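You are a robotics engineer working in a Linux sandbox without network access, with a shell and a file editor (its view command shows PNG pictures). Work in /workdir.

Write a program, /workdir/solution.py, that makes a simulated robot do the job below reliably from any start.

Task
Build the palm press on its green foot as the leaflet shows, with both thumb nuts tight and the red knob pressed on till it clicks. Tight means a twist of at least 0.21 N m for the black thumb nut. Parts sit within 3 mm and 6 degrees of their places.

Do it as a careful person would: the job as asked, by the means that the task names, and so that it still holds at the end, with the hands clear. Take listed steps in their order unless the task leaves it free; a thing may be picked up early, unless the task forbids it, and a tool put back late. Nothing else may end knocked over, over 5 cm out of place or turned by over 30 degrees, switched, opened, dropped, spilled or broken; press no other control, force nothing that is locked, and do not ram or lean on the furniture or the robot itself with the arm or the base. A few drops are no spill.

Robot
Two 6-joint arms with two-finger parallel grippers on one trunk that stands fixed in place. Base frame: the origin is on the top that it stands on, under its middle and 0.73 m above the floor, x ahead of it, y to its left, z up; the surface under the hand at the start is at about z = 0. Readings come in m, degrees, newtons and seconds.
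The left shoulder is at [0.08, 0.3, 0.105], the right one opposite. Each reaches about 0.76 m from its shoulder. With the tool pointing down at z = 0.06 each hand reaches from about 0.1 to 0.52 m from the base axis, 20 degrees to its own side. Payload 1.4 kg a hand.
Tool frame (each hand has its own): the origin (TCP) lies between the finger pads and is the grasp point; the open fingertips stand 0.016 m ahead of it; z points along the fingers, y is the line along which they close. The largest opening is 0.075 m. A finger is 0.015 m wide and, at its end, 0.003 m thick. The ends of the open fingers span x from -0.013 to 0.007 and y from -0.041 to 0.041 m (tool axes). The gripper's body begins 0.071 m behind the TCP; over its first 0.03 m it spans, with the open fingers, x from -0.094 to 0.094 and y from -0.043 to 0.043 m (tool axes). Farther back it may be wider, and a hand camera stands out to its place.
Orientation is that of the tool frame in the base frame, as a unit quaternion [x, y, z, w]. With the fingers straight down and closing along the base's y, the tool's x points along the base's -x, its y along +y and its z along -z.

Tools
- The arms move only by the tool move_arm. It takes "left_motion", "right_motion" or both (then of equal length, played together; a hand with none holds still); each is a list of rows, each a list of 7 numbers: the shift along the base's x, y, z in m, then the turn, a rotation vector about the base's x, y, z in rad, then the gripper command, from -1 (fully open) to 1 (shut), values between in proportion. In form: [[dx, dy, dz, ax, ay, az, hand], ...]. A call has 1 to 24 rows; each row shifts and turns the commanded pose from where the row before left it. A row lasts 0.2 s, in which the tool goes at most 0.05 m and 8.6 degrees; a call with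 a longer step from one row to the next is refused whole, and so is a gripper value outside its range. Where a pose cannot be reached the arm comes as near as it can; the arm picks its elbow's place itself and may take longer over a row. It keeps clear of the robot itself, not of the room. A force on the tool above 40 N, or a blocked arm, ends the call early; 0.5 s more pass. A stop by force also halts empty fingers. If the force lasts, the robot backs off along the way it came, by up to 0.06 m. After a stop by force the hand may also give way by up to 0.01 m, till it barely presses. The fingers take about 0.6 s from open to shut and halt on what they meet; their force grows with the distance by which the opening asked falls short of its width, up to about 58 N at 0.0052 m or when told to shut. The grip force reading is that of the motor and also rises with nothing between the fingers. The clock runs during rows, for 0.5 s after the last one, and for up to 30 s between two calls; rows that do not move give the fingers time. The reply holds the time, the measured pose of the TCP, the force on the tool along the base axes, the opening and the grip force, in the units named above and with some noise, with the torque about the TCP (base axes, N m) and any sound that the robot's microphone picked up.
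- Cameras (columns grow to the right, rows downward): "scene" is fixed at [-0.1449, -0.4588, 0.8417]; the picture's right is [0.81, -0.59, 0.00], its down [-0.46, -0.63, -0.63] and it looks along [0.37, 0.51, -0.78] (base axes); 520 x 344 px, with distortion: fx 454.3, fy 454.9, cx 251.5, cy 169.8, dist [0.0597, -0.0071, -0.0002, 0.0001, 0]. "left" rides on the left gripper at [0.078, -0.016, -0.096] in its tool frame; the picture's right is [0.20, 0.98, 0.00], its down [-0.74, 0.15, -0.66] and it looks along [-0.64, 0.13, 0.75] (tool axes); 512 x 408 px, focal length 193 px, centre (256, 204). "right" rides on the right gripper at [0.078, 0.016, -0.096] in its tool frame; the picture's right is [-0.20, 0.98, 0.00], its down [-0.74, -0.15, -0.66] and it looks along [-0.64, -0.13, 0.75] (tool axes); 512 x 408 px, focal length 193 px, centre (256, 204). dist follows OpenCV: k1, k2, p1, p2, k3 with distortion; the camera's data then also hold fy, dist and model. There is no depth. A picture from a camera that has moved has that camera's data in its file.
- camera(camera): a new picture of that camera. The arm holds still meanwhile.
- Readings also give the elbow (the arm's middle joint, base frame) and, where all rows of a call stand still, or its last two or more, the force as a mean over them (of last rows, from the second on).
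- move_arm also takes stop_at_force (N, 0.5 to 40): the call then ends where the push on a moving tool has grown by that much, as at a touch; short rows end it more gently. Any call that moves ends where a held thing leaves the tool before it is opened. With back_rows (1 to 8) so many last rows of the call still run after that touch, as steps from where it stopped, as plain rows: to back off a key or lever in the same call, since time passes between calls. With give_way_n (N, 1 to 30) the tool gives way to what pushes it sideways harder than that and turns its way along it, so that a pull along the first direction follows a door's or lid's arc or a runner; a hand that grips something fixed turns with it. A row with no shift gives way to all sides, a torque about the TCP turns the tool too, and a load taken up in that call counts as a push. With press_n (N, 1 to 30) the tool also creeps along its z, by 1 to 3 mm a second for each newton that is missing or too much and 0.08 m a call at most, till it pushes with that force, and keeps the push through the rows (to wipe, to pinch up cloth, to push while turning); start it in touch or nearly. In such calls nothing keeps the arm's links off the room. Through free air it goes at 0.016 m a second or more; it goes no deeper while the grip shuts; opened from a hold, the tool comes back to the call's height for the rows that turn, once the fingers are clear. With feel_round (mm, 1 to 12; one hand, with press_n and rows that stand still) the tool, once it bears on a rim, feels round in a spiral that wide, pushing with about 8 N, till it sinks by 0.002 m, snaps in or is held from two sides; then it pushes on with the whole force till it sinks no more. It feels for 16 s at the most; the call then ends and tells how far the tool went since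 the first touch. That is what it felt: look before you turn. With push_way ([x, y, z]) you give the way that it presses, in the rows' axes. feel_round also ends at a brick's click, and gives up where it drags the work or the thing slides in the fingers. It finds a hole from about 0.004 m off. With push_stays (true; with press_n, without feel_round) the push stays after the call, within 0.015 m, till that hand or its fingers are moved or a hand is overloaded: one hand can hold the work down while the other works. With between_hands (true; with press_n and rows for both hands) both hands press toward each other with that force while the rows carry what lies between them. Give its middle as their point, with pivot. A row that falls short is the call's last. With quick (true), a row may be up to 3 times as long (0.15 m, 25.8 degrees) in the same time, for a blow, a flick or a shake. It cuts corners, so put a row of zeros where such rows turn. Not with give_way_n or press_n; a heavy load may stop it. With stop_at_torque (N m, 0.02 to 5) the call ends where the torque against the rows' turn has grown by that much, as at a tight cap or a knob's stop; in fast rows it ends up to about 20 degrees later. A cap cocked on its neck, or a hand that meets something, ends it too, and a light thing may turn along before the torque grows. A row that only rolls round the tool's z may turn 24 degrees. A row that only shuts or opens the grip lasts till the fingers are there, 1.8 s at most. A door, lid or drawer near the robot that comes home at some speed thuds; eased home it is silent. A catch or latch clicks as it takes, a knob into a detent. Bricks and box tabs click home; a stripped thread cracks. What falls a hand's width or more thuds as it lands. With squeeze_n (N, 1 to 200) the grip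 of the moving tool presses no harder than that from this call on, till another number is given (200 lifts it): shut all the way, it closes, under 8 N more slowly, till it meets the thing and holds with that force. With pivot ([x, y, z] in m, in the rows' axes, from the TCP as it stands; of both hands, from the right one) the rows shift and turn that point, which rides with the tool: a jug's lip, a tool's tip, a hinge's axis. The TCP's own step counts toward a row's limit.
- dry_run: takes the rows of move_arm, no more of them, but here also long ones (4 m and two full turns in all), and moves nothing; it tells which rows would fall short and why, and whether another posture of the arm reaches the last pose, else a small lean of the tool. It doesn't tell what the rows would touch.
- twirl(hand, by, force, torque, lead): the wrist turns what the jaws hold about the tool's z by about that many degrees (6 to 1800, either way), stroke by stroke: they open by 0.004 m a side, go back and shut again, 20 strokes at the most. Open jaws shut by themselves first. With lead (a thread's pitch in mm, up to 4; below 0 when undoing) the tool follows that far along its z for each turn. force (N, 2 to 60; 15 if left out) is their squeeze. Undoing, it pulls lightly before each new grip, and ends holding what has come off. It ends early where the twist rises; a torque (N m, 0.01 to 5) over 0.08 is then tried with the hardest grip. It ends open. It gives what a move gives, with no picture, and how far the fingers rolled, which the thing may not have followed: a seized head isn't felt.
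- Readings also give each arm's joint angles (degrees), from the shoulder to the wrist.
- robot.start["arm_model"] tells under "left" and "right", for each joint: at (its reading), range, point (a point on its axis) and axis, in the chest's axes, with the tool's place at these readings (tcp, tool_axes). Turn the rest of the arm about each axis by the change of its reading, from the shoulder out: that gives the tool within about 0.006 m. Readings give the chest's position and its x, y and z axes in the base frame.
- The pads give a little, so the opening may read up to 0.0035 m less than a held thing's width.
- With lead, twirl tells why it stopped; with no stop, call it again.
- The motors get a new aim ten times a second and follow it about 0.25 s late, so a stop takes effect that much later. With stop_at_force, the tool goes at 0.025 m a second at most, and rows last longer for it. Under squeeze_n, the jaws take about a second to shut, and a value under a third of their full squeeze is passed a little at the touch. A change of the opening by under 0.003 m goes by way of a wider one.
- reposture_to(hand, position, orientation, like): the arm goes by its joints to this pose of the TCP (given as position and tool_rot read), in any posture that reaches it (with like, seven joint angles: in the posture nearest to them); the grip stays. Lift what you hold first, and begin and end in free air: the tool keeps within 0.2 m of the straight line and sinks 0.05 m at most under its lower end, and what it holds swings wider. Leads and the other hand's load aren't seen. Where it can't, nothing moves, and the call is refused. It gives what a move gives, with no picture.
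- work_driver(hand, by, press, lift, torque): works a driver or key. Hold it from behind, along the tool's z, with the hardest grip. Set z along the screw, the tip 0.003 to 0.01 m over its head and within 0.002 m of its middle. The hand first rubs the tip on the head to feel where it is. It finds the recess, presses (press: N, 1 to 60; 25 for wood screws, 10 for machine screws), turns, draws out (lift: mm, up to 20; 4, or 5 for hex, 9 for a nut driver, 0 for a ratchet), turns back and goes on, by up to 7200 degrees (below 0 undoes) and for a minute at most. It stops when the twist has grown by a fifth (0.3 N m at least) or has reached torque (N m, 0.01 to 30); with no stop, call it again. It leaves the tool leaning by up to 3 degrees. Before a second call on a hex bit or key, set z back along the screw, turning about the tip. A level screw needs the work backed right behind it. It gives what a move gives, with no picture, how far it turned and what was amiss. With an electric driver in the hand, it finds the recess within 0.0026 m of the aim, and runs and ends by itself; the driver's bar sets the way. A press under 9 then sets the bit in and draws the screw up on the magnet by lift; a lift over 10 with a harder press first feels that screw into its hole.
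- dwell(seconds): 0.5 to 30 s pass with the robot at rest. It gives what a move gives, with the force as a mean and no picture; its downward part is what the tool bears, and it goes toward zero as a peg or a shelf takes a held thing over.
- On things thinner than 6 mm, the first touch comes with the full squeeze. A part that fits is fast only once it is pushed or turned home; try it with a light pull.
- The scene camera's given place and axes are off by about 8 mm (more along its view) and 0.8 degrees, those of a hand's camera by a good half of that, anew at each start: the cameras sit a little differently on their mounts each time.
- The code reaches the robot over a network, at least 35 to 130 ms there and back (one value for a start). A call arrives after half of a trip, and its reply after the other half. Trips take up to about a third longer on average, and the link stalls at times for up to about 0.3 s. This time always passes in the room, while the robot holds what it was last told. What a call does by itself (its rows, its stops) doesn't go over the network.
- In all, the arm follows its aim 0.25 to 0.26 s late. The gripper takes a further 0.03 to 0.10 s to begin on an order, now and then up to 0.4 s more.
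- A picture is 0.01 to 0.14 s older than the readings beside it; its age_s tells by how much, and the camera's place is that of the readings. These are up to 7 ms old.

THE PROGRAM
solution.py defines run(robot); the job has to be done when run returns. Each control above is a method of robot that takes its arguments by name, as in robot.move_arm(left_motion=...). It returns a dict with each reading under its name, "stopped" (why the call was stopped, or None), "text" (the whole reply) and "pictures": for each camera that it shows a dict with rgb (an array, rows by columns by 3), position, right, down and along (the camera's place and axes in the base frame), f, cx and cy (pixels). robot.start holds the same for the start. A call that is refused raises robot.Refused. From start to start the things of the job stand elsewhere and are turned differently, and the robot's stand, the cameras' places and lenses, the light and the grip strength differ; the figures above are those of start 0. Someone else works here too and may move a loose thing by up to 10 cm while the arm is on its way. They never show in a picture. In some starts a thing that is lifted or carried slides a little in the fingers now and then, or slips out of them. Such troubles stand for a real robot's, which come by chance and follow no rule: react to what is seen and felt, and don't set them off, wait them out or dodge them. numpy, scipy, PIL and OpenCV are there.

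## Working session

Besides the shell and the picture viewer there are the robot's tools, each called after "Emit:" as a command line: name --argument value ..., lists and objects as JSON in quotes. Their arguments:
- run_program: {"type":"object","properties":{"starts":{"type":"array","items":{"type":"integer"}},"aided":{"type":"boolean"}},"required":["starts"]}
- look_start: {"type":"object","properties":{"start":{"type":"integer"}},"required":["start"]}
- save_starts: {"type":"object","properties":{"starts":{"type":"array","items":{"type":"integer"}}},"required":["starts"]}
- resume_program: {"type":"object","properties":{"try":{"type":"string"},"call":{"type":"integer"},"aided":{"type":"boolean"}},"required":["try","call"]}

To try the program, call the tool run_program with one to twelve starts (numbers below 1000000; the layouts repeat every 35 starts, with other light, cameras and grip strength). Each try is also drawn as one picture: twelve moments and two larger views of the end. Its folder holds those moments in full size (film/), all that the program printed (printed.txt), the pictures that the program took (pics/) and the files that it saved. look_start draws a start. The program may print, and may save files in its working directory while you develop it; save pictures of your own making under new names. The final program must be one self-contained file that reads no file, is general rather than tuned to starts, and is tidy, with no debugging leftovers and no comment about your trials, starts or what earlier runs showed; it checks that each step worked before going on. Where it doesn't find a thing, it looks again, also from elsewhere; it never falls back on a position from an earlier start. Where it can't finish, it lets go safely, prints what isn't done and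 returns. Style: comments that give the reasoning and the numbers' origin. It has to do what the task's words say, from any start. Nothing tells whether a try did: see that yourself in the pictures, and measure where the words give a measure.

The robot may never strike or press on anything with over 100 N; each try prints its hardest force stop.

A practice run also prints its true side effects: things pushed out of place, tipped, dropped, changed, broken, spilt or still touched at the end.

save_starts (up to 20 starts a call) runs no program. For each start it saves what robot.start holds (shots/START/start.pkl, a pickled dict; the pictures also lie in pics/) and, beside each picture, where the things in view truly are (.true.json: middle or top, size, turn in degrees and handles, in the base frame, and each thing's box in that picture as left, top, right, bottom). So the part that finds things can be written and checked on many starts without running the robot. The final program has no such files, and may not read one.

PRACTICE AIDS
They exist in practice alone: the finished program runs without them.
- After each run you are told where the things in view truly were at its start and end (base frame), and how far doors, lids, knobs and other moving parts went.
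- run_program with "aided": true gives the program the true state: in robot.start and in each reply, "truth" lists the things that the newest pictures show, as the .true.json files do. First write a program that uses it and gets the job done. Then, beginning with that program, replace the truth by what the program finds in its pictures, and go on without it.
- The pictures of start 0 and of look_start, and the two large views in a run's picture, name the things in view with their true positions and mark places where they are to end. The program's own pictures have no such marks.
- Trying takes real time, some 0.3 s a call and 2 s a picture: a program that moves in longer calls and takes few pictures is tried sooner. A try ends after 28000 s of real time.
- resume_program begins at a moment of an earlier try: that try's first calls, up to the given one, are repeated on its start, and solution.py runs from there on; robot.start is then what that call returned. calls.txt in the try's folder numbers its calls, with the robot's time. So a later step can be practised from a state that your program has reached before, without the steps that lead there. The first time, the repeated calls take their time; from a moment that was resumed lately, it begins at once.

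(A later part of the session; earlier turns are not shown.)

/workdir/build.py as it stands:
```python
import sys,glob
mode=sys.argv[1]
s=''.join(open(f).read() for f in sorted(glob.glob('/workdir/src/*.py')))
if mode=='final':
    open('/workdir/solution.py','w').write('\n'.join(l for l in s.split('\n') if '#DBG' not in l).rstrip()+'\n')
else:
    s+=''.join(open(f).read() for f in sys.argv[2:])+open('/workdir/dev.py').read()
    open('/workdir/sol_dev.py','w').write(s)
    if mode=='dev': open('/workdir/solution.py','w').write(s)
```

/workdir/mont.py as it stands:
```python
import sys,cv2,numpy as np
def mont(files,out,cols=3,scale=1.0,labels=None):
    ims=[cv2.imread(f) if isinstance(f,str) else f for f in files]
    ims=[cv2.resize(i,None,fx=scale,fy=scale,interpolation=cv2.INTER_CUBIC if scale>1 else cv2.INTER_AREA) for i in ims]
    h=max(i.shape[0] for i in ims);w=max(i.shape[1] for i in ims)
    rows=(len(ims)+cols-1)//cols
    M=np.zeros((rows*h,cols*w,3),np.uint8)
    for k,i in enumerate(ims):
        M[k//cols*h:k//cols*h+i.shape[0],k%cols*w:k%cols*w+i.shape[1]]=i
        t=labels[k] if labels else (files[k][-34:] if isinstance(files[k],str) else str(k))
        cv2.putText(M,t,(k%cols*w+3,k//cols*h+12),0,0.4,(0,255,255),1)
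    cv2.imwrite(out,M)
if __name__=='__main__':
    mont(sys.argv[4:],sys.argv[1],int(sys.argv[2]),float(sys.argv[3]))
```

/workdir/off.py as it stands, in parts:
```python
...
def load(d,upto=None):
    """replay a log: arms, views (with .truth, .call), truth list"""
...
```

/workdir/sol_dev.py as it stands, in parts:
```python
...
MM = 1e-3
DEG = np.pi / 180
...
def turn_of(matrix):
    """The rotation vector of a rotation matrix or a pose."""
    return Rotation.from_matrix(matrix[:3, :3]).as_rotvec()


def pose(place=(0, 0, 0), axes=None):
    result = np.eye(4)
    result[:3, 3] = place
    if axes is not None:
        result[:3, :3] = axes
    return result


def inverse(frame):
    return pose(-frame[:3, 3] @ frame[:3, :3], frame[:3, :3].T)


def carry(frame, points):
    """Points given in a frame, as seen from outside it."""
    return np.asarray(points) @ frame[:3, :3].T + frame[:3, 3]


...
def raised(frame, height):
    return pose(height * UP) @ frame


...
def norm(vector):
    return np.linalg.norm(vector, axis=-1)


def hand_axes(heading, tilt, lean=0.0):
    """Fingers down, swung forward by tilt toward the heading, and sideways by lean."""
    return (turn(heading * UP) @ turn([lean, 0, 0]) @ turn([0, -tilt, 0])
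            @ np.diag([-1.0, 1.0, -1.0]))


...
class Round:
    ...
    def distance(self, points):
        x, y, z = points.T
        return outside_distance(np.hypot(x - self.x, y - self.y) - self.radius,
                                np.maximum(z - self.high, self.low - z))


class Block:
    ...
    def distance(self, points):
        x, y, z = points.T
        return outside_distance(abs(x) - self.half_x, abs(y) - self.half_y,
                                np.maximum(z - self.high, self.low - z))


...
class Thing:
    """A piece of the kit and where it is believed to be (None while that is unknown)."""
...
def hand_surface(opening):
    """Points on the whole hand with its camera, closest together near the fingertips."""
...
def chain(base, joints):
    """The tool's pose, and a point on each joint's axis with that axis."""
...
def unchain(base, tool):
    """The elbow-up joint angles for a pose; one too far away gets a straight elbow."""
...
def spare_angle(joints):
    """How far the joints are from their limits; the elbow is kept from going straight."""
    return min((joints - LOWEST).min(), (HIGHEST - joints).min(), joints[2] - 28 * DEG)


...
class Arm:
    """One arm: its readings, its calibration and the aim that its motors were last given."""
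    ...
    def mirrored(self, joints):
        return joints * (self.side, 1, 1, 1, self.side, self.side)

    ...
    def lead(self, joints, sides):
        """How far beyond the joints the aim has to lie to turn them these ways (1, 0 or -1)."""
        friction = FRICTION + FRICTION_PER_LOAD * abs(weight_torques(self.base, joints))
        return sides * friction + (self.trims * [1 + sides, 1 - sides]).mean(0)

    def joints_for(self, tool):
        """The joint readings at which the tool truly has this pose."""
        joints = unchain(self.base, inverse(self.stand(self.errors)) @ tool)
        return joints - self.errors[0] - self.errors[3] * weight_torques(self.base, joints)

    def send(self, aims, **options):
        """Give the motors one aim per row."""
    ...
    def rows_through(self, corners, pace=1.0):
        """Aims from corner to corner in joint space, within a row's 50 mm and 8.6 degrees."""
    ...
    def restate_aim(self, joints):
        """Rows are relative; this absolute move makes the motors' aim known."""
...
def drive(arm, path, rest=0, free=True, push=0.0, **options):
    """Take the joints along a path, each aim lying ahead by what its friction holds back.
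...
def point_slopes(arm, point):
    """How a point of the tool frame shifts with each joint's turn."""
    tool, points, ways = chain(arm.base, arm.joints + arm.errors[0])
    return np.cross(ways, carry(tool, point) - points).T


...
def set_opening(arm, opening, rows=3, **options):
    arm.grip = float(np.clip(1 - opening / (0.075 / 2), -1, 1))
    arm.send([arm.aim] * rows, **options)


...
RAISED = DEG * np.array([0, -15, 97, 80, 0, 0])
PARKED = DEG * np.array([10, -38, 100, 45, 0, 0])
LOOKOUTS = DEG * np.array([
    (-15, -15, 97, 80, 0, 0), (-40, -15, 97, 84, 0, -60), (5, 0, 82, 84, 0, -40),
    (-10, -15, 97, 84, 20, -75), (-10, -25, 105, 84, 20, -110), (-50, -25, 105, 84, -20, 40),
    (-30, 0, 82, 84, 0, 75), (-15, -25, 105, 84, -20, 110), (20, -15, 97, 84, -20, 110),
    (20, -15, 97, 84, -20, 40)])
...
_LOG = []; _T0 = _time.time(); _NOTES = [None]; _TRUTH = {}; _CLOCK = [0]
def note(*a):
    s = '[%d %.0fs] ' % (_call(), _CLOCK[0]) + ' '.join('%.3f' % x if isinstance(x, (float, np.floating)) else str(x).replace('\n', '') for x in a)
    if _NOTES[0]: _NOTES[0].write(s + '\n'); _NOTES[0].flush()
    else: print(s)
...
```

```bash
cd /workdir && python3 - <<'EOF'
import pickle
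d=pickle.load(open('shots/0/start.pkl','rb'))['arm_model']
for n in d:
    j=d[n]; print(n,[(x['range']) for x in j['joints']] if 'joints' in j else str(j)[:600])
EOF
cat > e5.py <<'EOF'
def drv(arm, path, rest, gain, big, keep):
    q0 = arm.joints
    passed, sides, aims = arm.joints, np.zeros(6), []; since = arm.joints
    for joints in path + path[-1:] * rest:
        moving = abs(joints - passed) > 0.04 * DEG
        new = np.where(moving, np.sign(joints - passed), sides)
        since = np.where(new != sides, passed, since); sides = new
        passed = np.where(moving, joints, passed)
        aims.append(joints + arm.lead(joints, sides))
    arm.target = path[-1]
    arm.send(arm.rows_through(aims))
    missing = np.clip(arm.target - arm.joints, -0.5 * DEG, 0.5 * DEG) * (abs(passed - since) > big * DEG)
    arm.trims += gain * missing * [sides > 0, sides < 0]
def run(robot):
    import os
    s = int(os.getcwd().split('start')[-1]); rng = np.random.default_rng(s)
    arm = Arm(robot, 'left')
    arm.send(arm.rows_through([arm.joints + DEG * np.array([0, -10, 0, 3, 0, 0]), RAISED]))
    for name, (rest, gain, big, back, dead) in dict(A=(2, .7, 0, 0, 0), B=(2, .3, .35, 0, .07), C=(2, .3, .35, 1.0, .07), D=(3, .3, .35, 2.0, .07)).items():
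        arm.restate_aim(LOOKOUTS[0]); arm.trims *= 0
        for k in range(10):
            while True:
                b = rng.uniform(-50, -10) * DEG; r = rng.uniform(.24, .33)
                tool = pose(arm.base * (1, 1, 0) + (r * np.cos(b), r * np.sin(b), .2), hand_axes(b + rng.uniform(-.3, .3), 22 * DEG))
                if spare_angle(arm.joints_for(raised(tool, .01))) > 2 * DEG: break
            drv(arm, [arm.joints_for(raised(tool, .01))], 0, 0, 0, 0)
            drv(arm, [arm.joints_for(raised(tool, z)) for z in (.005, 0)], rest, gain, big, 0)
            ms = []
            for c in range(7):
                miss = tool[:3, 3] - arm.tool[:3, 3]; ms.append(round(norm(miss * (1, 1, .3)) / MM, 2))
                if ms[-1] < .45 or c == 6: break
                change = np.zeros(6)
                change[[1, 3, 4]] = np.linalg.solve(point_slopes(arm, np.zeros(3))[:, [1, 3, 4]], miss)
                if dead and abs(miss[2]) < 1.0 * MM:
                    change[1] = 0; change[[3, 4]] = np.linalg.solve(point_slopes(arm, np.zeros(3))[:2, [3, 4]], miss[:2])
                change *= abs(change) > dead * DEG
                path = [arm.joints + change]
                if back: path = [path[0] - np.sign(change) * np.maximum(abs(change), back * DEG * (abs(change) < .35 * DEG))] * 2 + path
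                drv(arm, path, rest, gain, big, 0)
                note(' ', name, (change / DEG).round(2), ((arm.target - arm.joints) / DEG).round(2))
            note('RES', name, *ms)
        note('trims', arm.trims / DEG)
EOF
python3 build.py dev e5.py
```

```text
left {'at': [0.51, 25.3, 0.0, 75.57, 79.75, 89.21, 0.71], 'range': [[-148.0, 173.0], [-88.0, 118.0], [0.0, 0.0], [2.0, 175.0], [-88.0, 88.0], [2.0, 178.0], [-118.0, 118.0]], 'point': [[0.06, 0.3, -0.0409], [0.08, 0.2998, 0.0], [0.08, 0.2998, 0.0], [0.1928, 0.2988, 0.2387], [0.4447, 0.2966, 0.2514], [0.4834, 0.2963, 0.177], [0.4436, 0.2961, 0.1421]], 'axis': [[0.0, 0.0, -1.0], [0.0089, 1.0, 0.0], [0.0, 0.0, 0.0], [0.0089, 1.0, 0.0], [0.0089, 1.0, 0.0], [0.9999, -0.0089, -0.0108], [0.0109, 0.0137, 0.9998]], 'slides': [False, False, False, False, False, False, False], 'tcp': [0.3981, 0.2942, 0.0116], 
right {'at': [0.41, 25.85, 0.0, 73.61, 81.66, 89.47, 0.66], 'range': [[-148.0, 173.0], [-88.0, 118.0], [0.0, 0.0], [2.0, 175.0], [-88.0, 88.0], [2.0, 178.0], [-118.0, 118.0]], 'point': [[0.06, -0.3, -0.0409], [0.08, -0.2998, 0.0], [0.08, -0.2998, 0.0], [0.1951, -0.299, 0.2376], [0.4466, -0.2972, 0.2565], [0.4847, -0.2969, 0.1818], [0.4445, -0.2969, 0.1472]], 'axis': [[0.0, 0.0, 1.0], [-0.0072, 1.0, 0.0], [0.0, 0.0, 0.0], [-0.0072, 1.0, 0.0], [-0.0072, 1.0, 0.0], [-0.9998, -0.0072, 0.0197], [-0.0197, 0.0091, -0.9998]], 'slides': [False, False, False, False, False, False, False], 'tcp': [0.3979, -0.29
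```

Emit:
run_program --starts '[0,4,7]' --aided true

```text
start 0: the program ran to its end; ended at 293 s after 206 calls; force stops 0; side effects: none; picture: runs/015_start0/film.png
truly, at the start (base frame, m): brass nest die middle [0.156, 0.156, 0.01], turned -42.0 degrees; spacer sleeve middle [0.441, -0.005, 0.038], turned -143.0 degrees; spacer sleeve middle [0.249, 0.192, 0.038], turned -174.0 degrees; green press bridge middle [0.394, -0.103, 0.012], turned 0.0 degrees; return spring middle [0.222, -0.008, 0.008], turned 86.0 degrees; steel ram middle [0.297, -0.194, 0.051], turned -107.0 degrees; black thumb nut middle [0.371, 0.051, 0.008], turned -83.0 degrees; black thumb nut middle [0.175, -0.104, 0.008], turned 48.0 degrees; red palm knob middle [0.247, -0.309, 0.016], turned 94.0 degrees; big plunger middle [0.387, 0.283, 0.016], turned -60.0 degrees; short steel spring coils middle [0.387, 0.327, 0.016], slid to 0.0 (shut 0.0, open 0.007); big plunger middle [0.349, 0.283, 0.016], turned -130.0 degrees; ram holder middle [0.38, -0.255, 0.019], turned -90.0 degrees; short steel spring middle [0.387, 0.327, 0.009], turned 90.0 degrees; short steel spring coils middle [0.349, 0.327, 0.016], slid to 0.0 (shut 0.0, open 0.007); short steel spring middle [0.349, 0.327, 0.009], turned 90.0 degrees
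truly, at the end (base frame, m): brass nest die middle [0.156, 0.156, 0.01], turned -42.0 degrees; spacer sleeve middle [0.441, -0.005, 0.038], turned -143.0 degrees; spacer sleeve middle [0.249, 0.192, 0.038], turned -174.0 degrees; green press bridge middle [0.394, -0.103, 0.012], turned 0.0 degrees; return spring middle [0.222, -0.008, 0.008], turned 86.0 degrees; steel ram middle [0.297, -0.194, 0.051], turned -107.0 degrees; black thumb nut middle [0.371, 0.051, 0.008], turned -83.0 degrees; black thumb nut middle [0.175, -0.104, 0.008], turned 48.0 degrees; red palm knob middle [0.247, -0.309, 0.016], turned 94.0 degrees; ram holder middle [0.38, -0.255, 0.019], turned -90.0 degrees; return spring coils middle [0.222, -0.008, 0.023], slid to 0.0 (shut 0.0, open 0.014); big plunger middle [0.273, 0.283, 0.016], turned 90.0 degrees; big plunger middle [0.311, 0.283, 0.016], turned 160.0 degrees; big plunger middle [0.349, 0.283, 0.016], turned -130.0 degrees; big plunger middle [0.387, 0.283, 0.016], turned -60.0 degrees; spring and plunger holder middle [0.33, 0.305, 0.006], turned -90.0 degrees
truly, parts that move: short steel spring coils slides from 0 (shut) to 7 (open) mm: 0 at the start, 0 to 0 on the way, 0 at the end; return spring coils slides from 0 (shut) to 14 (open) mm: 0 at the start, 0 to 0 on the way, 0 at the end

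start 4: the program ran to its end; ended at 313 s after 223 calls; force stops 0; side effects: none; picture: runs/015_start4/film.png
truly, at the start (base frame, m): brass nest die middle [0.331, 0.111, 0.01], turned 80.0 degrees; spacer sleeve middle [0.137, 0.055, 0.038], turned -13.0 degrees; spacer sleeve middle [0.338, -0.038, 0.038], turned 123.0 degrees; green press bridge middle [0.167, -0.037, 0.012], turned 150.0 degrees; return spring middle [0.416, -0.016, 0.008], turned 169.0 degrees; steel ram middle [0.309, -0.211, 0.051], turned -11.0 degrees; black thumb nut middle [0.101, 0.13, 0.008], turned -95.0 degrees; black thumb nut middle [0.481, 0.263, 0.008], turned -14.0 degrees; red palm knob middle [0.252, -0.192, 0.016], turned 175.0 degrees; big plunger middle [0.387, 0.333, 0.016], turned -60.0 degrees; big plunger middle [0.349, 0.333, 0.016], turned -130.0 degrees; short steel spring coils middle [0.387, 0.377, 0.016], slid to 0.0 (shut 0.0, open 0.007); short steel spring middle [0.387, 0.377, 0.009], turned 90.0 degrees; big plunger middle [0.311, 0.333, 0.016], turned 160.0 degrees; short steel spring coils middle [0.349, 0.377, 0.016], slid to 0.0 (shut 0.0, open 0.007); ram holder middle [0.38, -0.205, 0.019], turned -90.0 degrees
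truly, at the end (base frame, m): brass nest die middle [0.331, 0.111, 0.01], turned 80.0 degrees; spacer sleeve middle [0.137, 0.055, 0.038], turned -13.0 degrees; spacer sleeve middle [0.338, -0.038, 0.038], turned 123.0 degrees; green press bridge middle [0.167, -0.037, 0.012], turned 150.0 degrees; return spring middle [0.416, -0.016, 0.008], turned 169.0 degrees; steel ram middle [0.309, -0.211, 0.051], turned -11.0 degrees; black thumb nut middle [0.101, 0.13, 0.008], turned -95.0 degrees; black thumb nut middle [0.481, 0.263, 0.008], turned -14.0 degrees; red palm knob middle [0.252, -0.192, 0.016], turned 175.0 degrees; ram holder middle [0.38, -0.205, 0.019], turned -90.0 degrees; big plunger middle [0.273, 0.333, 0.016], turned 90.0 degrees; big plunger middle [0.311, 0.333, 0.016], turned 160.0 degrees; big plunger middle [0.349, 0.333, 0.016], turned -130.0 degrees; big plunger middle [0.387, 0.333, 0.016], turned -60.0 degrees; spring and plunger holder middle [0.33, 0.355, 0.006], turned -90.0 degrees; short steel spring coils middle [0.273, 0.377, 0.016], slid to 0.0 (shut 0.0, open 0.007)
truly, parts that move: short steel spring coils slides from 0 (shut) to 7 (open) mm: 0 at the start, 0 to 0 on the way, 0 at the end; return spring coils slides from 0 (shut) to 14 (open) mm: 0 at the start, 0 to 0 on the way, 0 at the end

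start 7: the program ran to its end; ended at 313 s after 229 calls; force stops 0; side effects: none; picture: runs/015_start7/film.png
truly, at the start (base frame, m): brass nest die middle [0.284, -0.155, 0.01], turned -115.0 degrees; spacer sleeve middle [0.301, 0.087, 0.038], turned -129.0 degrees; spacer sleeve middle [0.21, 0.139, 0.038], turned -89.0 degrees; green press bridge middle [0.372, -0.359, 0.012], turned 178.0 degrees; return spring middle [0.37, -0.07, 0.008], turned -101.0 degrees; steel ram middle [0.382, -0.124, 0.051], turned -131.0 degrees; black thumb nut middle [0.178, -0.025, 0.008], turned -109.0 degrees; black thumb nut middle [0.388, 0.17, 0.008], turned 143.0 degrees; red palm knob middle [0.136, -0.186, 0.016], turned 68.0 degrees; big plunger middle [0.387, 0.283, 0.016], turned -60.0 degrees; short steel spring coils middle [0.387, 0.327, 0.016], slid to 0.0 (shut 0.0, open 0.007); ram holder middle [0.38, -0.255, 0.019], turned -90.0 degrees; big plunger middle [0.349, 0.283, 0.016], turned -130.0 degrees; short steel spring middle [0.387, 0.327, 0.009], turned 90.0 degrees; short steel spring coils middle [0.349, 0.327, 0.016], slid to 0.0 (shut 0.0, open 0.007); short steel spring middle [0.349, 0.327, 0.009], turned 90.0 degrees
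truly, at the end (base frame, m): brass nest die middle [0.284, -0.155, 0.01], turned -115.0 degrees; spacer sleeve middle [0.21, 0.139, 0.038], turned -89.0 degrees; green press bridge middle [0.372, -0.359, 0.012], turned 178.0 degrees; return spring middle [0.37, -0.07, 0.008], turned -101.0 degrees; steel ram middle [0.382, -0.124, 0.051], turned -131.0 degrees; black thumb nut middle [0.178, -0.025, 0.008], turned -109.0 degrees; black thumb nut middle [0.388, 0.17, 0.008], turned 143.0 degrees; red palm knob middle [0.136, -0.186, 0.016], turned 68.0 degrees; ram holder middle [0.38, -0.255, 0.019], turned -90.0 degrees; return spring coils middle [0.37, -0.07, 0.023], slid to 0.0 (shut 0.0, open 0.014); big plunger middle [0.273, 0.283, 0.016], turned 90.0 degrees; big plunger middle [0.311, 0.283, 0.016], turned 160.0 degrees; palm press leaflet middle [0.553, -0.062, 0.133], turned -95.0 degrees; big plunger middle [0.349, 0.283, 0.016], turned -130.0 degrees; big plunger middle [0.387, 0.283, 0.016], turned -60.0 degrees; spring and plunger holder middle [0.33, 0.305, 0.006], turned -90.0 degrees
truly, parts that move: short steel spring coils slides from 0 (shut) to 7 (open) mm: 0 at the start, 0 to 0 on the way, 0 at the end; return spring coils slides from 0 (shut) to 14 (open) mm: 0 at the start, 0 to 0 on the way, 0 at the end
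```

```bash
cd /workdir && python3 - <<'EOF'
import glob,numpy as np,collections
R=collections.defaultdict(list)
for f in glob.glob('runs/015_*/notes.txt'):
    for l in open(f):
        w=l.split()
        if w[2]=='RES': R[w[3]].append([float(x) for x in w[4:]])
for k,v in R.items():
    later=np.concatenate([x[1:] for x in v])
    print(k,'first %.2f'%np.mean([x[0] for x in v]),'n %.1f'%np.mean([len(x)-1 for x in v]),'fail',sum(x[-1]>=.45 for x in v),'later',np.percentile(later,[25,50,75,95]).round(2))
EOF
grep trims runs/015_*/notes.txt | cut -d' ' -f3- | sed 's/  */ /g' | head -8; grep " B " runs/015_start4/notes.txt | tail -32 | cut -d' ' -f3- | sed 's/  */ /g'
```

```text
A first 1.15 n 3.9 fail 9 later [0.51 0.75 1.06 1.54]
B first 0.97 n 2.5 fail 4 later [0.43 0.62 0.89 1.31]
C first 0.97 n 3.6 fail 10 later [0.54 0.81 1.08 1.6 ]
D first 1.16 n 3.3 fail 6 later [0.49 0.74 0.96 1.82]
trims [[ 0.002 -0.365 0.075 -0.023 -0.157 -0.237] [ 0.064 -0.065 0. -0.228 0.183 0.355]]
trims [[-0.046 0. -0.005 0. -0.093 -0.237] [ 0. -0.04 0. -0.164 -0.027 0.117]]
trims [[ 0. -0.034 0.07 -0.042 0.088 -0.096] [-0.046 -0.094 0. -0.287 0.042 0.221]]
trims [[ 0. -0.245 -0.184 -0.008 -0.058 -0.075] [ 0. 0.209 0. -0.201 0.104 0.258]]
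trims [[-0.064 -0.241 -0.248 -0.2 -0.289 -0.144] [ 0.04 0.221 0. -0.084 0.144 0.007]]
trims [[ 0.117 0. 0.028 0. -0.14 0.073] [ 0. -0.258 0. -0.057 0.013 -0.044]]
trims [[ 0.069 -0.065 -0.028 -0.027 -0.148 -0.136] [ 0. 0.087 0. -0.21 0.049 -0.065]]
trims [[ 0.035 -0.239 -0.146 -0.027 -0.126 0.04 ] [-0.043 0.123 0. -0.026 0.145 0.048]]
 B [ 0. -0.42 0. -0.19 -0.42 0. ] [ 0.09 0.14 0.05 0.2 -0.12 0.1 ]
 B [0. 0. 0. 0.14 0.19 0. ] [-0.02 -0. -0.06 -0.01 0.08 0. ]
RES B 1.390 0.870 0.270
 B [ 0. -0.43 0. -0.3 0.67 0. ] [ 0.16 0.15 0.08 -0.1 -0.26 -0.09]
 B [ 0. 0. 0. -0.14 0. 0. ] [-0.03 -0.01 -0.07 0.2 0.08 0. ]
 B [ 0. 0. 0. 0.11 -0.23 0. ] [ 0.18 0.02 -0.01 0.09 0.26 0. ]
 B [0. 0. 0. 0.12 0.73 0. ] [-0.07 -0.03 0.03 -0.02 -0.05 -0. ]
 B [ 0. 0. 0. 0. -0.33 0. ] [-0.05 0.01 -0.01 0.08 0.29 -0.01]
 B [0. 0. 0. 0. 0.14 0. ] [-0.01 0.01 -0.02 -0.03 -0.07 0. ]
RES B 2.110 0.630 0.850 2.210 1.010 0.580 0.320
 B [ 0. -0.25 0. -0. -0.08 0. ] [ 0.11 0.09 -0.07 0.09 0.23 -0. ]
 B [ 0. 0. 0. -0. 0.2 0. ] [-0.02 -0.04 -0.03 0.01 0.08 0. ]
RES B 0.580 0.570 0.170
 B [ 0. 0. 0. -0. -0.52 0. ] [-0.11 0.02 -0.08 0.11 0.08 0. ]
RES B 1.520 0.210
 B [ 0. 0. 0. -0. 0.14 0. ] [ 0.01 -0.03 -0.02 0.01 0.04 -0. ]
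RES B 0.450 0.410
 B [ 0. 0. 0. 0.07 -0.26 0. ] [-0.05 -0.02 -0.03 -0.04 0.21 0.01]
 B [ 0. 0. 0. -0. 0.24 0. ] [-0.08 -0.07 0.01 -0.02 0.05 -0. ]
RES B 0.820 0.710 0.210
RES B 0.420
 B [0. 0. 0. 0.26 0.67 0. ] [ 0.04 -0.04 0. 0.19 0.19 -0.01]
 B [0. 0. 0. 0.22 0. 0. ] [ 0.06 -0.05 -0.01 -0.32 0.08 0.01]
 B [ 0. -0.16 0. -0.36 0.18 0. ] [ 0. 0.22 0.03 0.09 -0.02 -0. ]
RES B 2.200 0.940 1.420 0.400
 B [ 0. 0. 0. -0.08 -0.22 0. ] [-0.14 -0.03 -0.08 0.07 -0.09 -0.01]
 B [ 0. 0. 0. 0. -0.2 0. ] [-0.05 -0.01 -0.01 -0.01 0.07 0.01]
RES B 0.740 0.570 0.280
 B [ 0. 0. 0. -0. 0.21 0. ] [ 0.11 -0.02 0.01 0.02 -0.29 -0. ]
 B [ 0. 0. 0. 0. -0.16 0. ] [-0. 0.02 -0.05 0.04 0.03 -0.1 ]
 B [ 0. 0. 0. 0. -0.18 0. ] [ 0.02 -0. 0. 0. -0.17 -0. ]
RES B 0.620 0.510 0.560 0.310
```

```bash
cd /workdir && cat > t8.py <<'EOF'
from off import *
D=pickle.load(open('tmp/aims.pkl','rb'))
O=[o for s in D for o in D[s]]
for j,lo in ((3,82),(5,108)):
    for sg in (1,-1):
        print(j,sg,sorted({(round(float(sg*o['A'][-1][j]/DEG)),round(float(sg*o['q'][j]/DEG))) for o in O if sg*o['A'][-1][j]>lo*DEG}))
EOF
python3 t8.py; f(){ grep -v "nudge\|CK \|errors\|Traceback\|stops so far\|STOPPED" runs/014_start$1/notes.txt | cut -c1-150 | sed 's/  */ /g'; }; for s in 3 6 10; do echo == $s; f $s | grep "turned\|stroke\|REPLY" | tail -5; done; echo == 5; f 5 | sed -n '/grasp nut/,$p' | grep -v travel| head -50; echo == 9;  f 9 | sed -n '/grasp bridge/,$p' | head -8; echo == 11; f 11 | sed -n '/grasp knob/,$p' | head -12; echo == 7; f 7 | grep -B4 -A6 "left the tool'" 
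```

```text
3 1 [(82, 45), (82, 81), (82, 82), (82, 83), (83, 59), (83, 68), (83, 81), (83, 82), (83, 83), (83, 84), (83, 85), (83, 87), (84, 38), (84, 83), (84, 84), (84, 85), (84, 87), (85, 82), (85, 83), (85, 84), (85, 85), (85, 86), (85, 87), (86, 82), (86, 84), (86, 85), (86, 86), (86, 87)]
3 -1 []
5 1 [(109, 107), (109, 109), (110, 107), (110, 108), (110, 109), (110, 110), (111, 108), (111, 109), (111, 110), (111, 111), (111, 112), (112, 109), (112, 110), (112, 111), (112, 112), (113, 110), (113, 111), (113, 112), (113, 113), (114, 111), (114, 112), (114, 113), (114, 114), (114, 115), (115, 111), (115, 112), (115, 113), (115, 114), (115, 115), (116, 111), (116, 112), (116, 113), (116, 114), (116, 115), (116, 116), (116, 117), (117, 111), (117, 112), (117, 114), (117, 115), (117, 116), (117, 117)]
5 -1 [(108, 106), (108, 108), (108, 109), (108, 110), (109, 109), (109, 110), (109, 111), (110, 107), (110, 108), (110, 110), (110, 111), (111, 107), (111, 108), (111, 109), (111, 110), (111, 111), (111, 112), (112, 110), (112, 111), (112, 113), (112, 114), (115, 113), (115, 114)]
== 3
[459 759s] turned 4.000 [0.03, 0.06, 0.07, 0.05, 0.03, 0.03] 28.600 24.500 [-0.897 0.154 0.748]
[470 781s] turned 4.667 [0.02, 0.02, 0.03, 0.05, 0.05, 0.05] 28.300 25.100 [ 0.003 0.739 -0.659]
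[481 804s] turned 5.333 [0.03, 0.05, 0.03, 0.05, 0.04, 0.09] 28.600 24.700 [-0.819 0.696 -0.077]
[492 826s] turned 6.000 [0.07, 0.03, 0.08, 0.04, 0.1, 0.14] 28.600 24.700 [-2.021 0.099 -0.341]
[499 842s] REPLY move_arm {'stopped': 'stopped in row 6 (left hand): the held thing left the tool; the commanded pose is now the measured one', 'stopp
== 6
[314 482s] turned 4.521 [0.03, 0.04, 0.04, 0.05, 0.05, 0.08] 28.500 23.800 [ 0.829 -0.712 -1.013]
[325 502s] turned 5.167 [0.03, 0.05, 0.09, 0.05, 0.05, 0.05] 29.000 21.400 [ 0.534 -0.146 -0.576]
[336 524s] turned 5.813 [0.03, 0.06, 0.07, 0.05, 0.03, 0.1] 28.800 23.100 [ 0.64 -0.834 -0.787]
[344 540s] turned 6.188 [0.04, 0.22, 0.22] 28.500 23.200 [ 2.443 0.879 -1.19 ]
[350 553s] REPLY move_arm {'stopped': 'stopped in row 6 (right hand): the held thing left the tool; the commanded pose is now the measured one', 'stop
== 10
[313 501s] turned 4.375 [0.04, 0.05, 0.08, 0.08, 0.04] 29.000 22.900 [-0.784 -0.08 -1.778]
[323 522s] turned 5.000 [0.05, 0.08, 0.08, 0.04, 0.05] 28.600 22.300 [-0.224 0.069 -1.448]
[333 542s] turned 5.625 [0.07, 0.06, 0.04, 0.05, 0.02] 29.000 23.100 [-0.84 0.045 -0.47 ]
[343 564s] turned 6.250 [0.05, 0.04, 0.13, 0.33, 0.21] 28.800 25.900 [-1.123 -0.243 -0.03 ]
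[350 579s] REPLY move_arm {'stopped': 'stopped in row 6 (left hand): the held thing left the tool; the commanded pose is now the measured one', 'stopp
== 5
[201 301s] grasp nut 0.890 left [ 0. 0. 15.] 10.000
[208 337s] measure nut [ 0.4 0.4 0.1 -0. -0. -0. ] 0.712 [([0.158, 0.25, 0.008], 0)]
[220 348s] homed 9 [ -2.536 0.592 -49.348]
[221 350s] gripped nut 0.000 44.200
[221 350s] TROUBLE the fingers missed the nut
[234 383s] found nut [0.152 0.253 0. ] 0.302
[234 383s] grasp nut 0.878 left [ 0. 0. 15.] 10.000
[238 401s] measure nut [ 0.2 -1. 0.2 0. -0. -0. ] 0.662 [([0.158, 0.25, 0.008], 0)]
[250 411s] homed 9 [-6.01 1.591 -4.677]
[251 413s] gripped nut 16.600 57.100
[251 413s] TROUBLE the fingers missed the nut
[264 446s] found nut [0.172 0.24 0. ] 0.311
[264 446s] grasp nut 0.925 left [ 0. 0. 15.] 10.000
[267 460s] measure nut [ 0.2 1.4 0.2 0. -0. -0. ] 0.646 [([0.178, 0.237, 0.008], 0)]
[279 470s] homed 9 [-0.026 0.715 0.533]
[280 472s] gripped nut 28.900 57.200
[282 473s] measure nut [ 0.3 0.5 0.5 -0.1 0.4 0. ] 0.493 [([0.172, 0.236, 0.036], 2)]
[285 478s] measure nut [-0. 0.3 0.1 -0.1 0.4 -0. ] 0.533 [([0.231, 0.01, 0.135], 2)]
[285 478s] measure foot [-0.1 -0.2 0.1 0.1 -0. 0.1] 0.703 []
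[285 478s] measure bridge [-0.2 0.2 0.1 0. 0. 0.1] 0.375 [([0.229, 0.06, 0.105], 0)]
[296 489s] homed 9 [0.397 0.196 3.169]
[296 489s] hover [ 0.288 -0.492 12.22 ] [2.092 1.744 0.165]
[297 490s] tap nut 0 [ 0.301 1.022 -0.386] 6.500 [-0.4, 1.4, 14.9]
[298 492s] home nut [0.348 0.907 0.479] [2.6, -1.8, 3.5]
[302 496s] measure nut [ 0.3 -0.6 -0.1 0. 0. 0. ] 0.474 [([0.23, 0.01, 0.124], 0)]
[302 496s] stroke left 33 0.000
[313 520s] turned 0.667 [0.06, 0.03, 0.08, 0.03, 0.07, 0.04] 28.600 26.800 [-0.424 -0.028 -3.333]
[324 544s] turned 1.333 [0.04, 0.04, 0.04, 0.11, 0.05, 0.03] 28.600 22.000 [ 0.836 -0.04 -2.743]
[327 548s] END real 698.296 cpu 57.493
== 9
[181 279s] grasp bridge 0.593 left [25. 0. 14.] 10.000
[182 281s] travel left [0.062 0.124 0.06 ] room 0.012 0.011 13 0.163 False
[184 285s] measure bridge [ 0.6 -0.1 0.3 0.1 -0.1 -0.1] 0.532 [([0.069, 0.146, 0.012], 0)]
[196 295s] homed 9 [ 1.088 1.107 -16.956]
[197 297s] gripped bridge 0.000 39.400
[197 297s] TROUBLE the fingers missed the bridge
[200 301s] travel left [0.313 0.342 0.363] room 0.006 0.005 22 0.163 False
[203 309s] travel right [0.133 0.029 0.14 ] room 0.034 0.020 18 0.163 False
== 11
[523 832s] grasp knob 0.968 left [-0. 0. 21.] 20.000
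[523 832s] travel right [ 0.313 -0.34 0.363] room 0.029 0.020 15 0.198 False
[525 837s] travel left [ 0.102 -0.164 0.061] room 0.022 0.020 25 0.198 False
[528 844s] measure knob [ 0.4 -2.6 -0.1 -0. 0. -0. ] 0.522 [([0.108, -0.17, 0.016], 0)]
[540 853s] homed 9 [ 2.55 -4.985 -21.719]
[541 855s] gripped knob 0.000 43.500
[541 855s] TROUBLE the fingers missed the knob
[545 859s] travel left [ 0.026 -0.203 0.19 ] room 0.029 0.020 19 0.198 False
[548 865s] travel left [ 0.103 -0.178 0.14 ] room 0.030 0.020 12 0.198 False
[550 866s] travel left [ 0.152 -0.056 0.14 ] room 0.027 0.020 58 0.248 True
[555 872s] found knob [ 0.1 -0.171 -0. ] 0.293
[555 872s] grasp knob 0.968 left [-0. 0. 21.] 20.000
== 7
```

```bash
cd /workdir && cat > tx.py <<'EOF'
import pickle,sys
L=pickle.load(open('runs/%s/log.pkl'%sys.argv[1],'rb'))
for i in map(int,sys.argv[2:]):
    n,k,r=L[i]
    arm=[a for a in ('left','right') if a+'_motion' in k]
    print(i,n,' | '.join(l for l in (r if isinstance(r,str) else r['text']).split('\n') if not l.startswith(('left_','right_','chest','clock')) and 'joints allow' not in l or arm and l.startswith((arm[0]+'_pos',arm[0]+'_wrist',arm[0]+'_joint')))[:520])
EOF
python3 tx.py 014_start5 207 209 210 211 220 241 295 325 326 327; python3 tx.py 014_start9 185 186 187 196;  python3 tx.py 014_start11 527 529 530 531 540 549 551 552; grep -n "TROUBLE" -B7 runs/014_start7/notes.txt | grep -v nudge | cut -c1-150 | sed 's/  */ /g'
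```

```text
207 move_arm left_position: [0.1531, 0.2449, 0.0834] | left_wrist_force: [1.1, 1.1, 0.8] | left_joint angles: [22.0, -40.2, 0.0, 139.0, 78.1, 99.3, 80.5] | left hand out of reach, approached as far as the arm can: row 20 (row 20: the arm would meet the robot's body; short by 0.01 m and 0.0 degrees)
209 move_arm left_position: [0.1546, 0.2448, 0.084] | left_wrist_force: [-0.8, -1.0, 1.4] | left_joint angles: [22.0, -39.8, 0.0, 138.7, 77.9, 99.3, 80.3] | left hand out of reach, approached as far as the arm can: row 5 (row 5: the arm would meet the robot's body; short by 0.007 m and 0.0 degrees)
210 move_arm left_position: [0.1526, 0.2462, 0.0866] | left_wrist_force: [-0.3, -0.4, 1.3] | left_joint angles: [22.0, -39.7, 0.0, 138.1, 79.1, 99.6, 80.3] | left hand out of reach, approached as far as the arm can: row 5 (row 5: the arm would meet the robot's body; short by 0.003 m and 0.0 degrees)
211 move_arm left_position: [0.1431, 0.25, 0.0778] | left_wrist_force: [-0.6, 1.0, -1.8] | left_joint angles: [22.2, -28.8, 0.0, 136.7, 81.8, 99.7, 80.2] | left hand out of reach, approached as far as the arm can: row 2 (row 2: the arm would meet the robot's body; short by 0.003 m and 4.0 degrees)
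220 move_arm left_position: [0.1599, 0.2432, 0.0708] | left_wrist_force: [1.1, 0.4, -0.3] | left_joint angles: [23.1, -26.6, 0.0, 136.7, 77.4, 100.3, 81.4]
241 move_arm left_position: [0.1623, 0.2442, 0.0286] | left_wrist_force: [-0.4, -0.8, 3.4] | left_joint angles: [21.3, -37.9, 0.0, 150.7, 63.5, 99.7, 80.1] | left hand out of reach, approached as far as the arm can: row 1 (row 1: the arm would meet the robot's body; short by 0.009 m and 5.0 degrees)
295 move_arm left_position: [0.2296, 0.0117, 0.1464] | left_wrist_force: [2.2, -2.7, 1.9] | left_joint angles: [57.8, 19.5, 0.0, 76.0, 82.0, 77.1, -39.4]
325 move_arm left_position: [0.2281, 0.004, 0.1358] | left_wrist_force: [-1.5, 2.1, 1.7] | left_joint angles: [67.1, 9.3, 0.0, 92.1, 77.1, 89.8, -113.0]
326 move_arm left_position: [0.2283, 0.0038, 0.1363] | left_wrist_force: [0.9, 0.3, 0.7] | left_joint angles: [67.1, 9.3, 0.0, 92.1, 77.1, 89.7, -113.0]
327 move_arm left_position: [0.2293, 0.0044, 0.1267] | left_wrist_force: [1.2, -1.4, 1.8] | left_joint angles: [67.3, 12.9, 0.0, 89.8, 78.8, 89.9, -107.7] | stops so far: 1, the hardest at 40 N | stopped in row 5 (left hand): the force on the tool passed its limit at 40 N (the readings are from after the stop); the commanded pose is now the measured one
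185 move_arm left_position: [0.0641, 0.1173, 0.0505] | left_wrist_force: [-0.4, 0.1, 0.3] | left_joint angles: [87.7, -19.8, 0.0, 137.1, 50.7, 88.6, -1.1]
186 move_arm left_position: [0.0644, 0.1165, 0.047] | left_wrist_force: [-0.5, 0.6, 1.2] | left_joint angles: [87.8, -19.4, 0.0, 137.6, 49.8, 88.7, -1.5] | left hand out of reach, approached as far as the arm can: row 1 (row 1: the arm would meet the robot's body; short by 0.006 m and 1.0 degrees)
187 move_arm left_position: [0.0647, 0.1144, 0.0406] | left_wrist_force: [0.3, 1.8, -0.8] | left_joint angles: [87.6, -12.8, 0.0, 134.7, 51.5, 88.5, -1.6]
196 move_arm left_position: [0.064, 0.1143, 0.0398] | left_wrist_force: [-0.6, 0.4, 0.2] | left_joint angles: [87.6, -9.7, 0.0, 132.6, 53.3, 88.2, -1.6]
527 move_arm left_position: [0.0943, -0.1702, 0.0726] | left_wrist_force: [0.8, -1.9, 1.1] | left_joint angles: [84.5, 35.2, 0.0, 70.5, 52.8, 85.4, -2.9] | left hand out of reach, approached as far as the arm can: row 5 (row 5: the arm would meet the robot's body; short by 0.013 m and 1.0 degrees)
529 move_arm left_position: [0.0943, -0.1721, 0.0663] | left_wrist_force: [0.7, -2.8, 0.7] | left_joint angles: [84.5, 35.2, 0.0, 72.1, 50.7, 85.4, -2.9] | left hand out of reach, approached as far as the arm can: row 2 (row 2: the arm would meet the robot's body; short by 0.012 m and 1.0 degrees)
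530 move_arm left_position: [0.0944, -0.1704, 0.0576] | left_wrist_force: [0.9, -2.8, 0.3] | left_joint angles: [84.5, 35.2, 0.0, 74.1, 49.0, 85.4, -2.8] | left hand out of reach, approached as far as the arm can: row 3 (row 3: the arm would meet the robot's body; short by 0.006 m and 0.0 degrees)
531 move_arm left_position: [0.0945, -0.1709, 0.0577] | left_wrist_force: [0.0, -1.4, 1.6] | left_joint angles: [84.5, 35.2, 0.0, 74.1, 48.8, 85.4, -2.8] | left hand out of reach, approached as far as the arm can: row 1 (row 1: the arm would meet the robot's body; short by 0.006 m and 2.0 degrees)
540 move_arm left_position: [0.0946, -0.1705, 0.0573] | left_wrist_force: [-0.1, -1.8, -0.1] | left_joint angles: [84.5, 35.2, 0.0, 74.2, 48.8, 85.4, -2.8]
549 move_arm left_position: [0.0707, -0.2051, 0.1712] | left_wrist_force: [-0.3, 1.4, -0.5] | left_joint angles: [96.3, 45.7, 0.0, 33.5, 76.6, 103.9, -38.2] | left hand out of reach, approached as far as the arm can: row 1 (row 1: the arm would meet the other arm; short by 0.023 m and 3.0 degrees)
551 move_arm left_position: [0.0707, -0.2051, 0.1711] | left_wrist_force: [1.0, 1.2, 0.4] | left_joint angles: [96.3, 45.7, 0.0, 33.5, 76.6, 103.9, -38.2] | left hand out of reach, approached as far as the arm can: row 1 (row 1: the arm would meet the other arm; short by 0.041 m and 4.0 degrees)
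552 move_arm left_position: [0.0659, -0.2044, 0.1642] | left_wrist_force: [-0.6, 1.4, -0.3] | left_joint angles: [96.3, 54.4, 0.0, 17.6, 86.2, 103.1, -34.1] | left hand out of reach, approached as far as the arm can: row 2 (row 2: joint 4 at its end (1 is at the shoulder); short by 0.007 m and 4.0 degrees)
109-[170 258s] homed 2 [-0.206 0.42 -0.409]
110-[171 259s] gripped bridge 35.500 52.300
111-[173 260s] measure bridge [ 1.2 0.3 0.1 0.1 -0.3 0.3] 0.567 [([0.371, -0.359, 0.038], 1)]
112-[173 260s] travel right [ 0.283 -0.057 0.158] room 0.021 0.020 19 0.167 False
113-[174 263s] REPLY move_arm {'stopped': 'stopped in row 8 (right hand): the held thing left the tool; the commanded pose is now the measured one', '
114-[174 263s] STOPPED stopped in row 8 (right hand): the held thing left the tool; the commanded pose is now the measured one
115:[174 263s] TROUBLE the right arm stopped: stopped in row 8 (right hand): the held thing left the tool; the commanded pose is now the measured one
--
284-[548 867s] homed 1 [-0.023 -0.135 0.318]
285-[549 868s] gripped ram 26.600 53.300
286-[551 870s] measure ram [-0.6 -0.3 0.3 -0.1 -0. -0. ] 0.321 [([0.378, -0.128, 0.075], 2)]
287-[551 870s] travel right [ 0.28 -0.056 0.244] room 0.015 0.014 9 0.254 False
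288-[552 872s] REPLY move_arm {'heard': 'thud'}
289-[553 873s] REPLY move_arm {'stopped': 'stopped in row 1 (right hand): the held thing left the tool; the commanded pose is now the measured one', '
290-[553 873s] STOPPED stopped in row 1 (right hand): the held thing left the tool; the commanded pose is now the measured one
291:[553 873s] TROUBLE the right arm stopped: stopped in row 1 (right hand): the held thing left the tool; the commanded pose is now the measured one
```

View /workdir/runs/014_start5/film.png

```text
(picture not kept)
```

```bash
cd /workdir
cat > e6.py <<'EOF'
def run(robot):
    import os
    s = int(os.getcwd().split('start')[-1]); rng = np.random.default_rng(s)
    arms = [Arm(robot, n) for n in ('left', 'right')]
    for arm in arms:
        arm.send(arm.rows_through([arm.joints + DEG * np.array([0, -10, 0, 3, 0, 0]), RAISED]))
        drive(arm, [arm.mirrored(PARKED)], free=False)
    arm = arms[s % 2]; out = []; body = Thing('robot', pose()); hand = hand_surface(0.04)
    for a in arms: set_opening(a, 0.044); a.restate_aim(a.mirrored(PARKED))
    t0 = _time.time()
    while _time.time() - t0 < 330:
        p = np.array([rng.uniform(0, .25), rng.uniform(-.3, .42) * arm.side, 0.02]); b = np.arctan2(*(p - arm.base)[1::-1])
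        tool = pose(p, hand_axes(b + rng.uniform(-2, 2), rng.uniform(-15, 45) * DEG))
        if spare_angle(unchain(arm.base, tool)) < 0: continue
        d = min(body.distance(carry(raised(tool, z), hand)).min() for z in (0, .05))
        if not -0.02 < d < 0.05: continue
        tools = [raised(tool, z) for z in np.arange(0.15, -0.001, -0.01)]
        tools = [t for t in tools if spare_angle(unchain(arm.base, t)) > 0]
        q = unchain(arm.base, tools[0]); q1 = np.r_[q[0] * .7, -25 * DEG, 105 * DEG, 75 * DEG, 0, q[5]]
        pre = [chain(arm.base, j)[0] for j in (arm.aim, (arm.aim + q1) / 2, q1, (q1 + q) / 2)]
        T = pre + tools
        rows = [np.r_[B[:3, 3] - A[:3, 3], turn_of(B @ inverse(A)), arm.grip].tolist() for A, B in zip(T, T[1:])]
        try: r = robot.dry_run(**{arm.name + '_motion': rows})
        except robot.Refused: continue
        out.append((arm.name, T[1:], r['text'])); _LOG.pop()
    _pk.dump(out, open('dry.pkl', 'wb'))
EOF
python3 build.py dev e6.py; python3 - <<'EOF'
from off import *
arms,views,truth=load('runs/014_start7')
ims=[]
for v in views:
    if v.call>553:
        for t in v.truth:
            if t['name']=='steel ram':
                if not ims: print(t)
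                ims.append(v.rgb[...,::-1])
print(len(ims)); mont(ims[:6],'tmp/m.png',3,1)
EOF
```

```text
{'name': 'steel ram', 'centre': [0.386, -0.053, 0.011], 'size': [0.028, 0.028, 0.101], 'yaw': -88.0, 'tilt': 84, 'foot_top_z': [-0.009, 0.031]}
39
```

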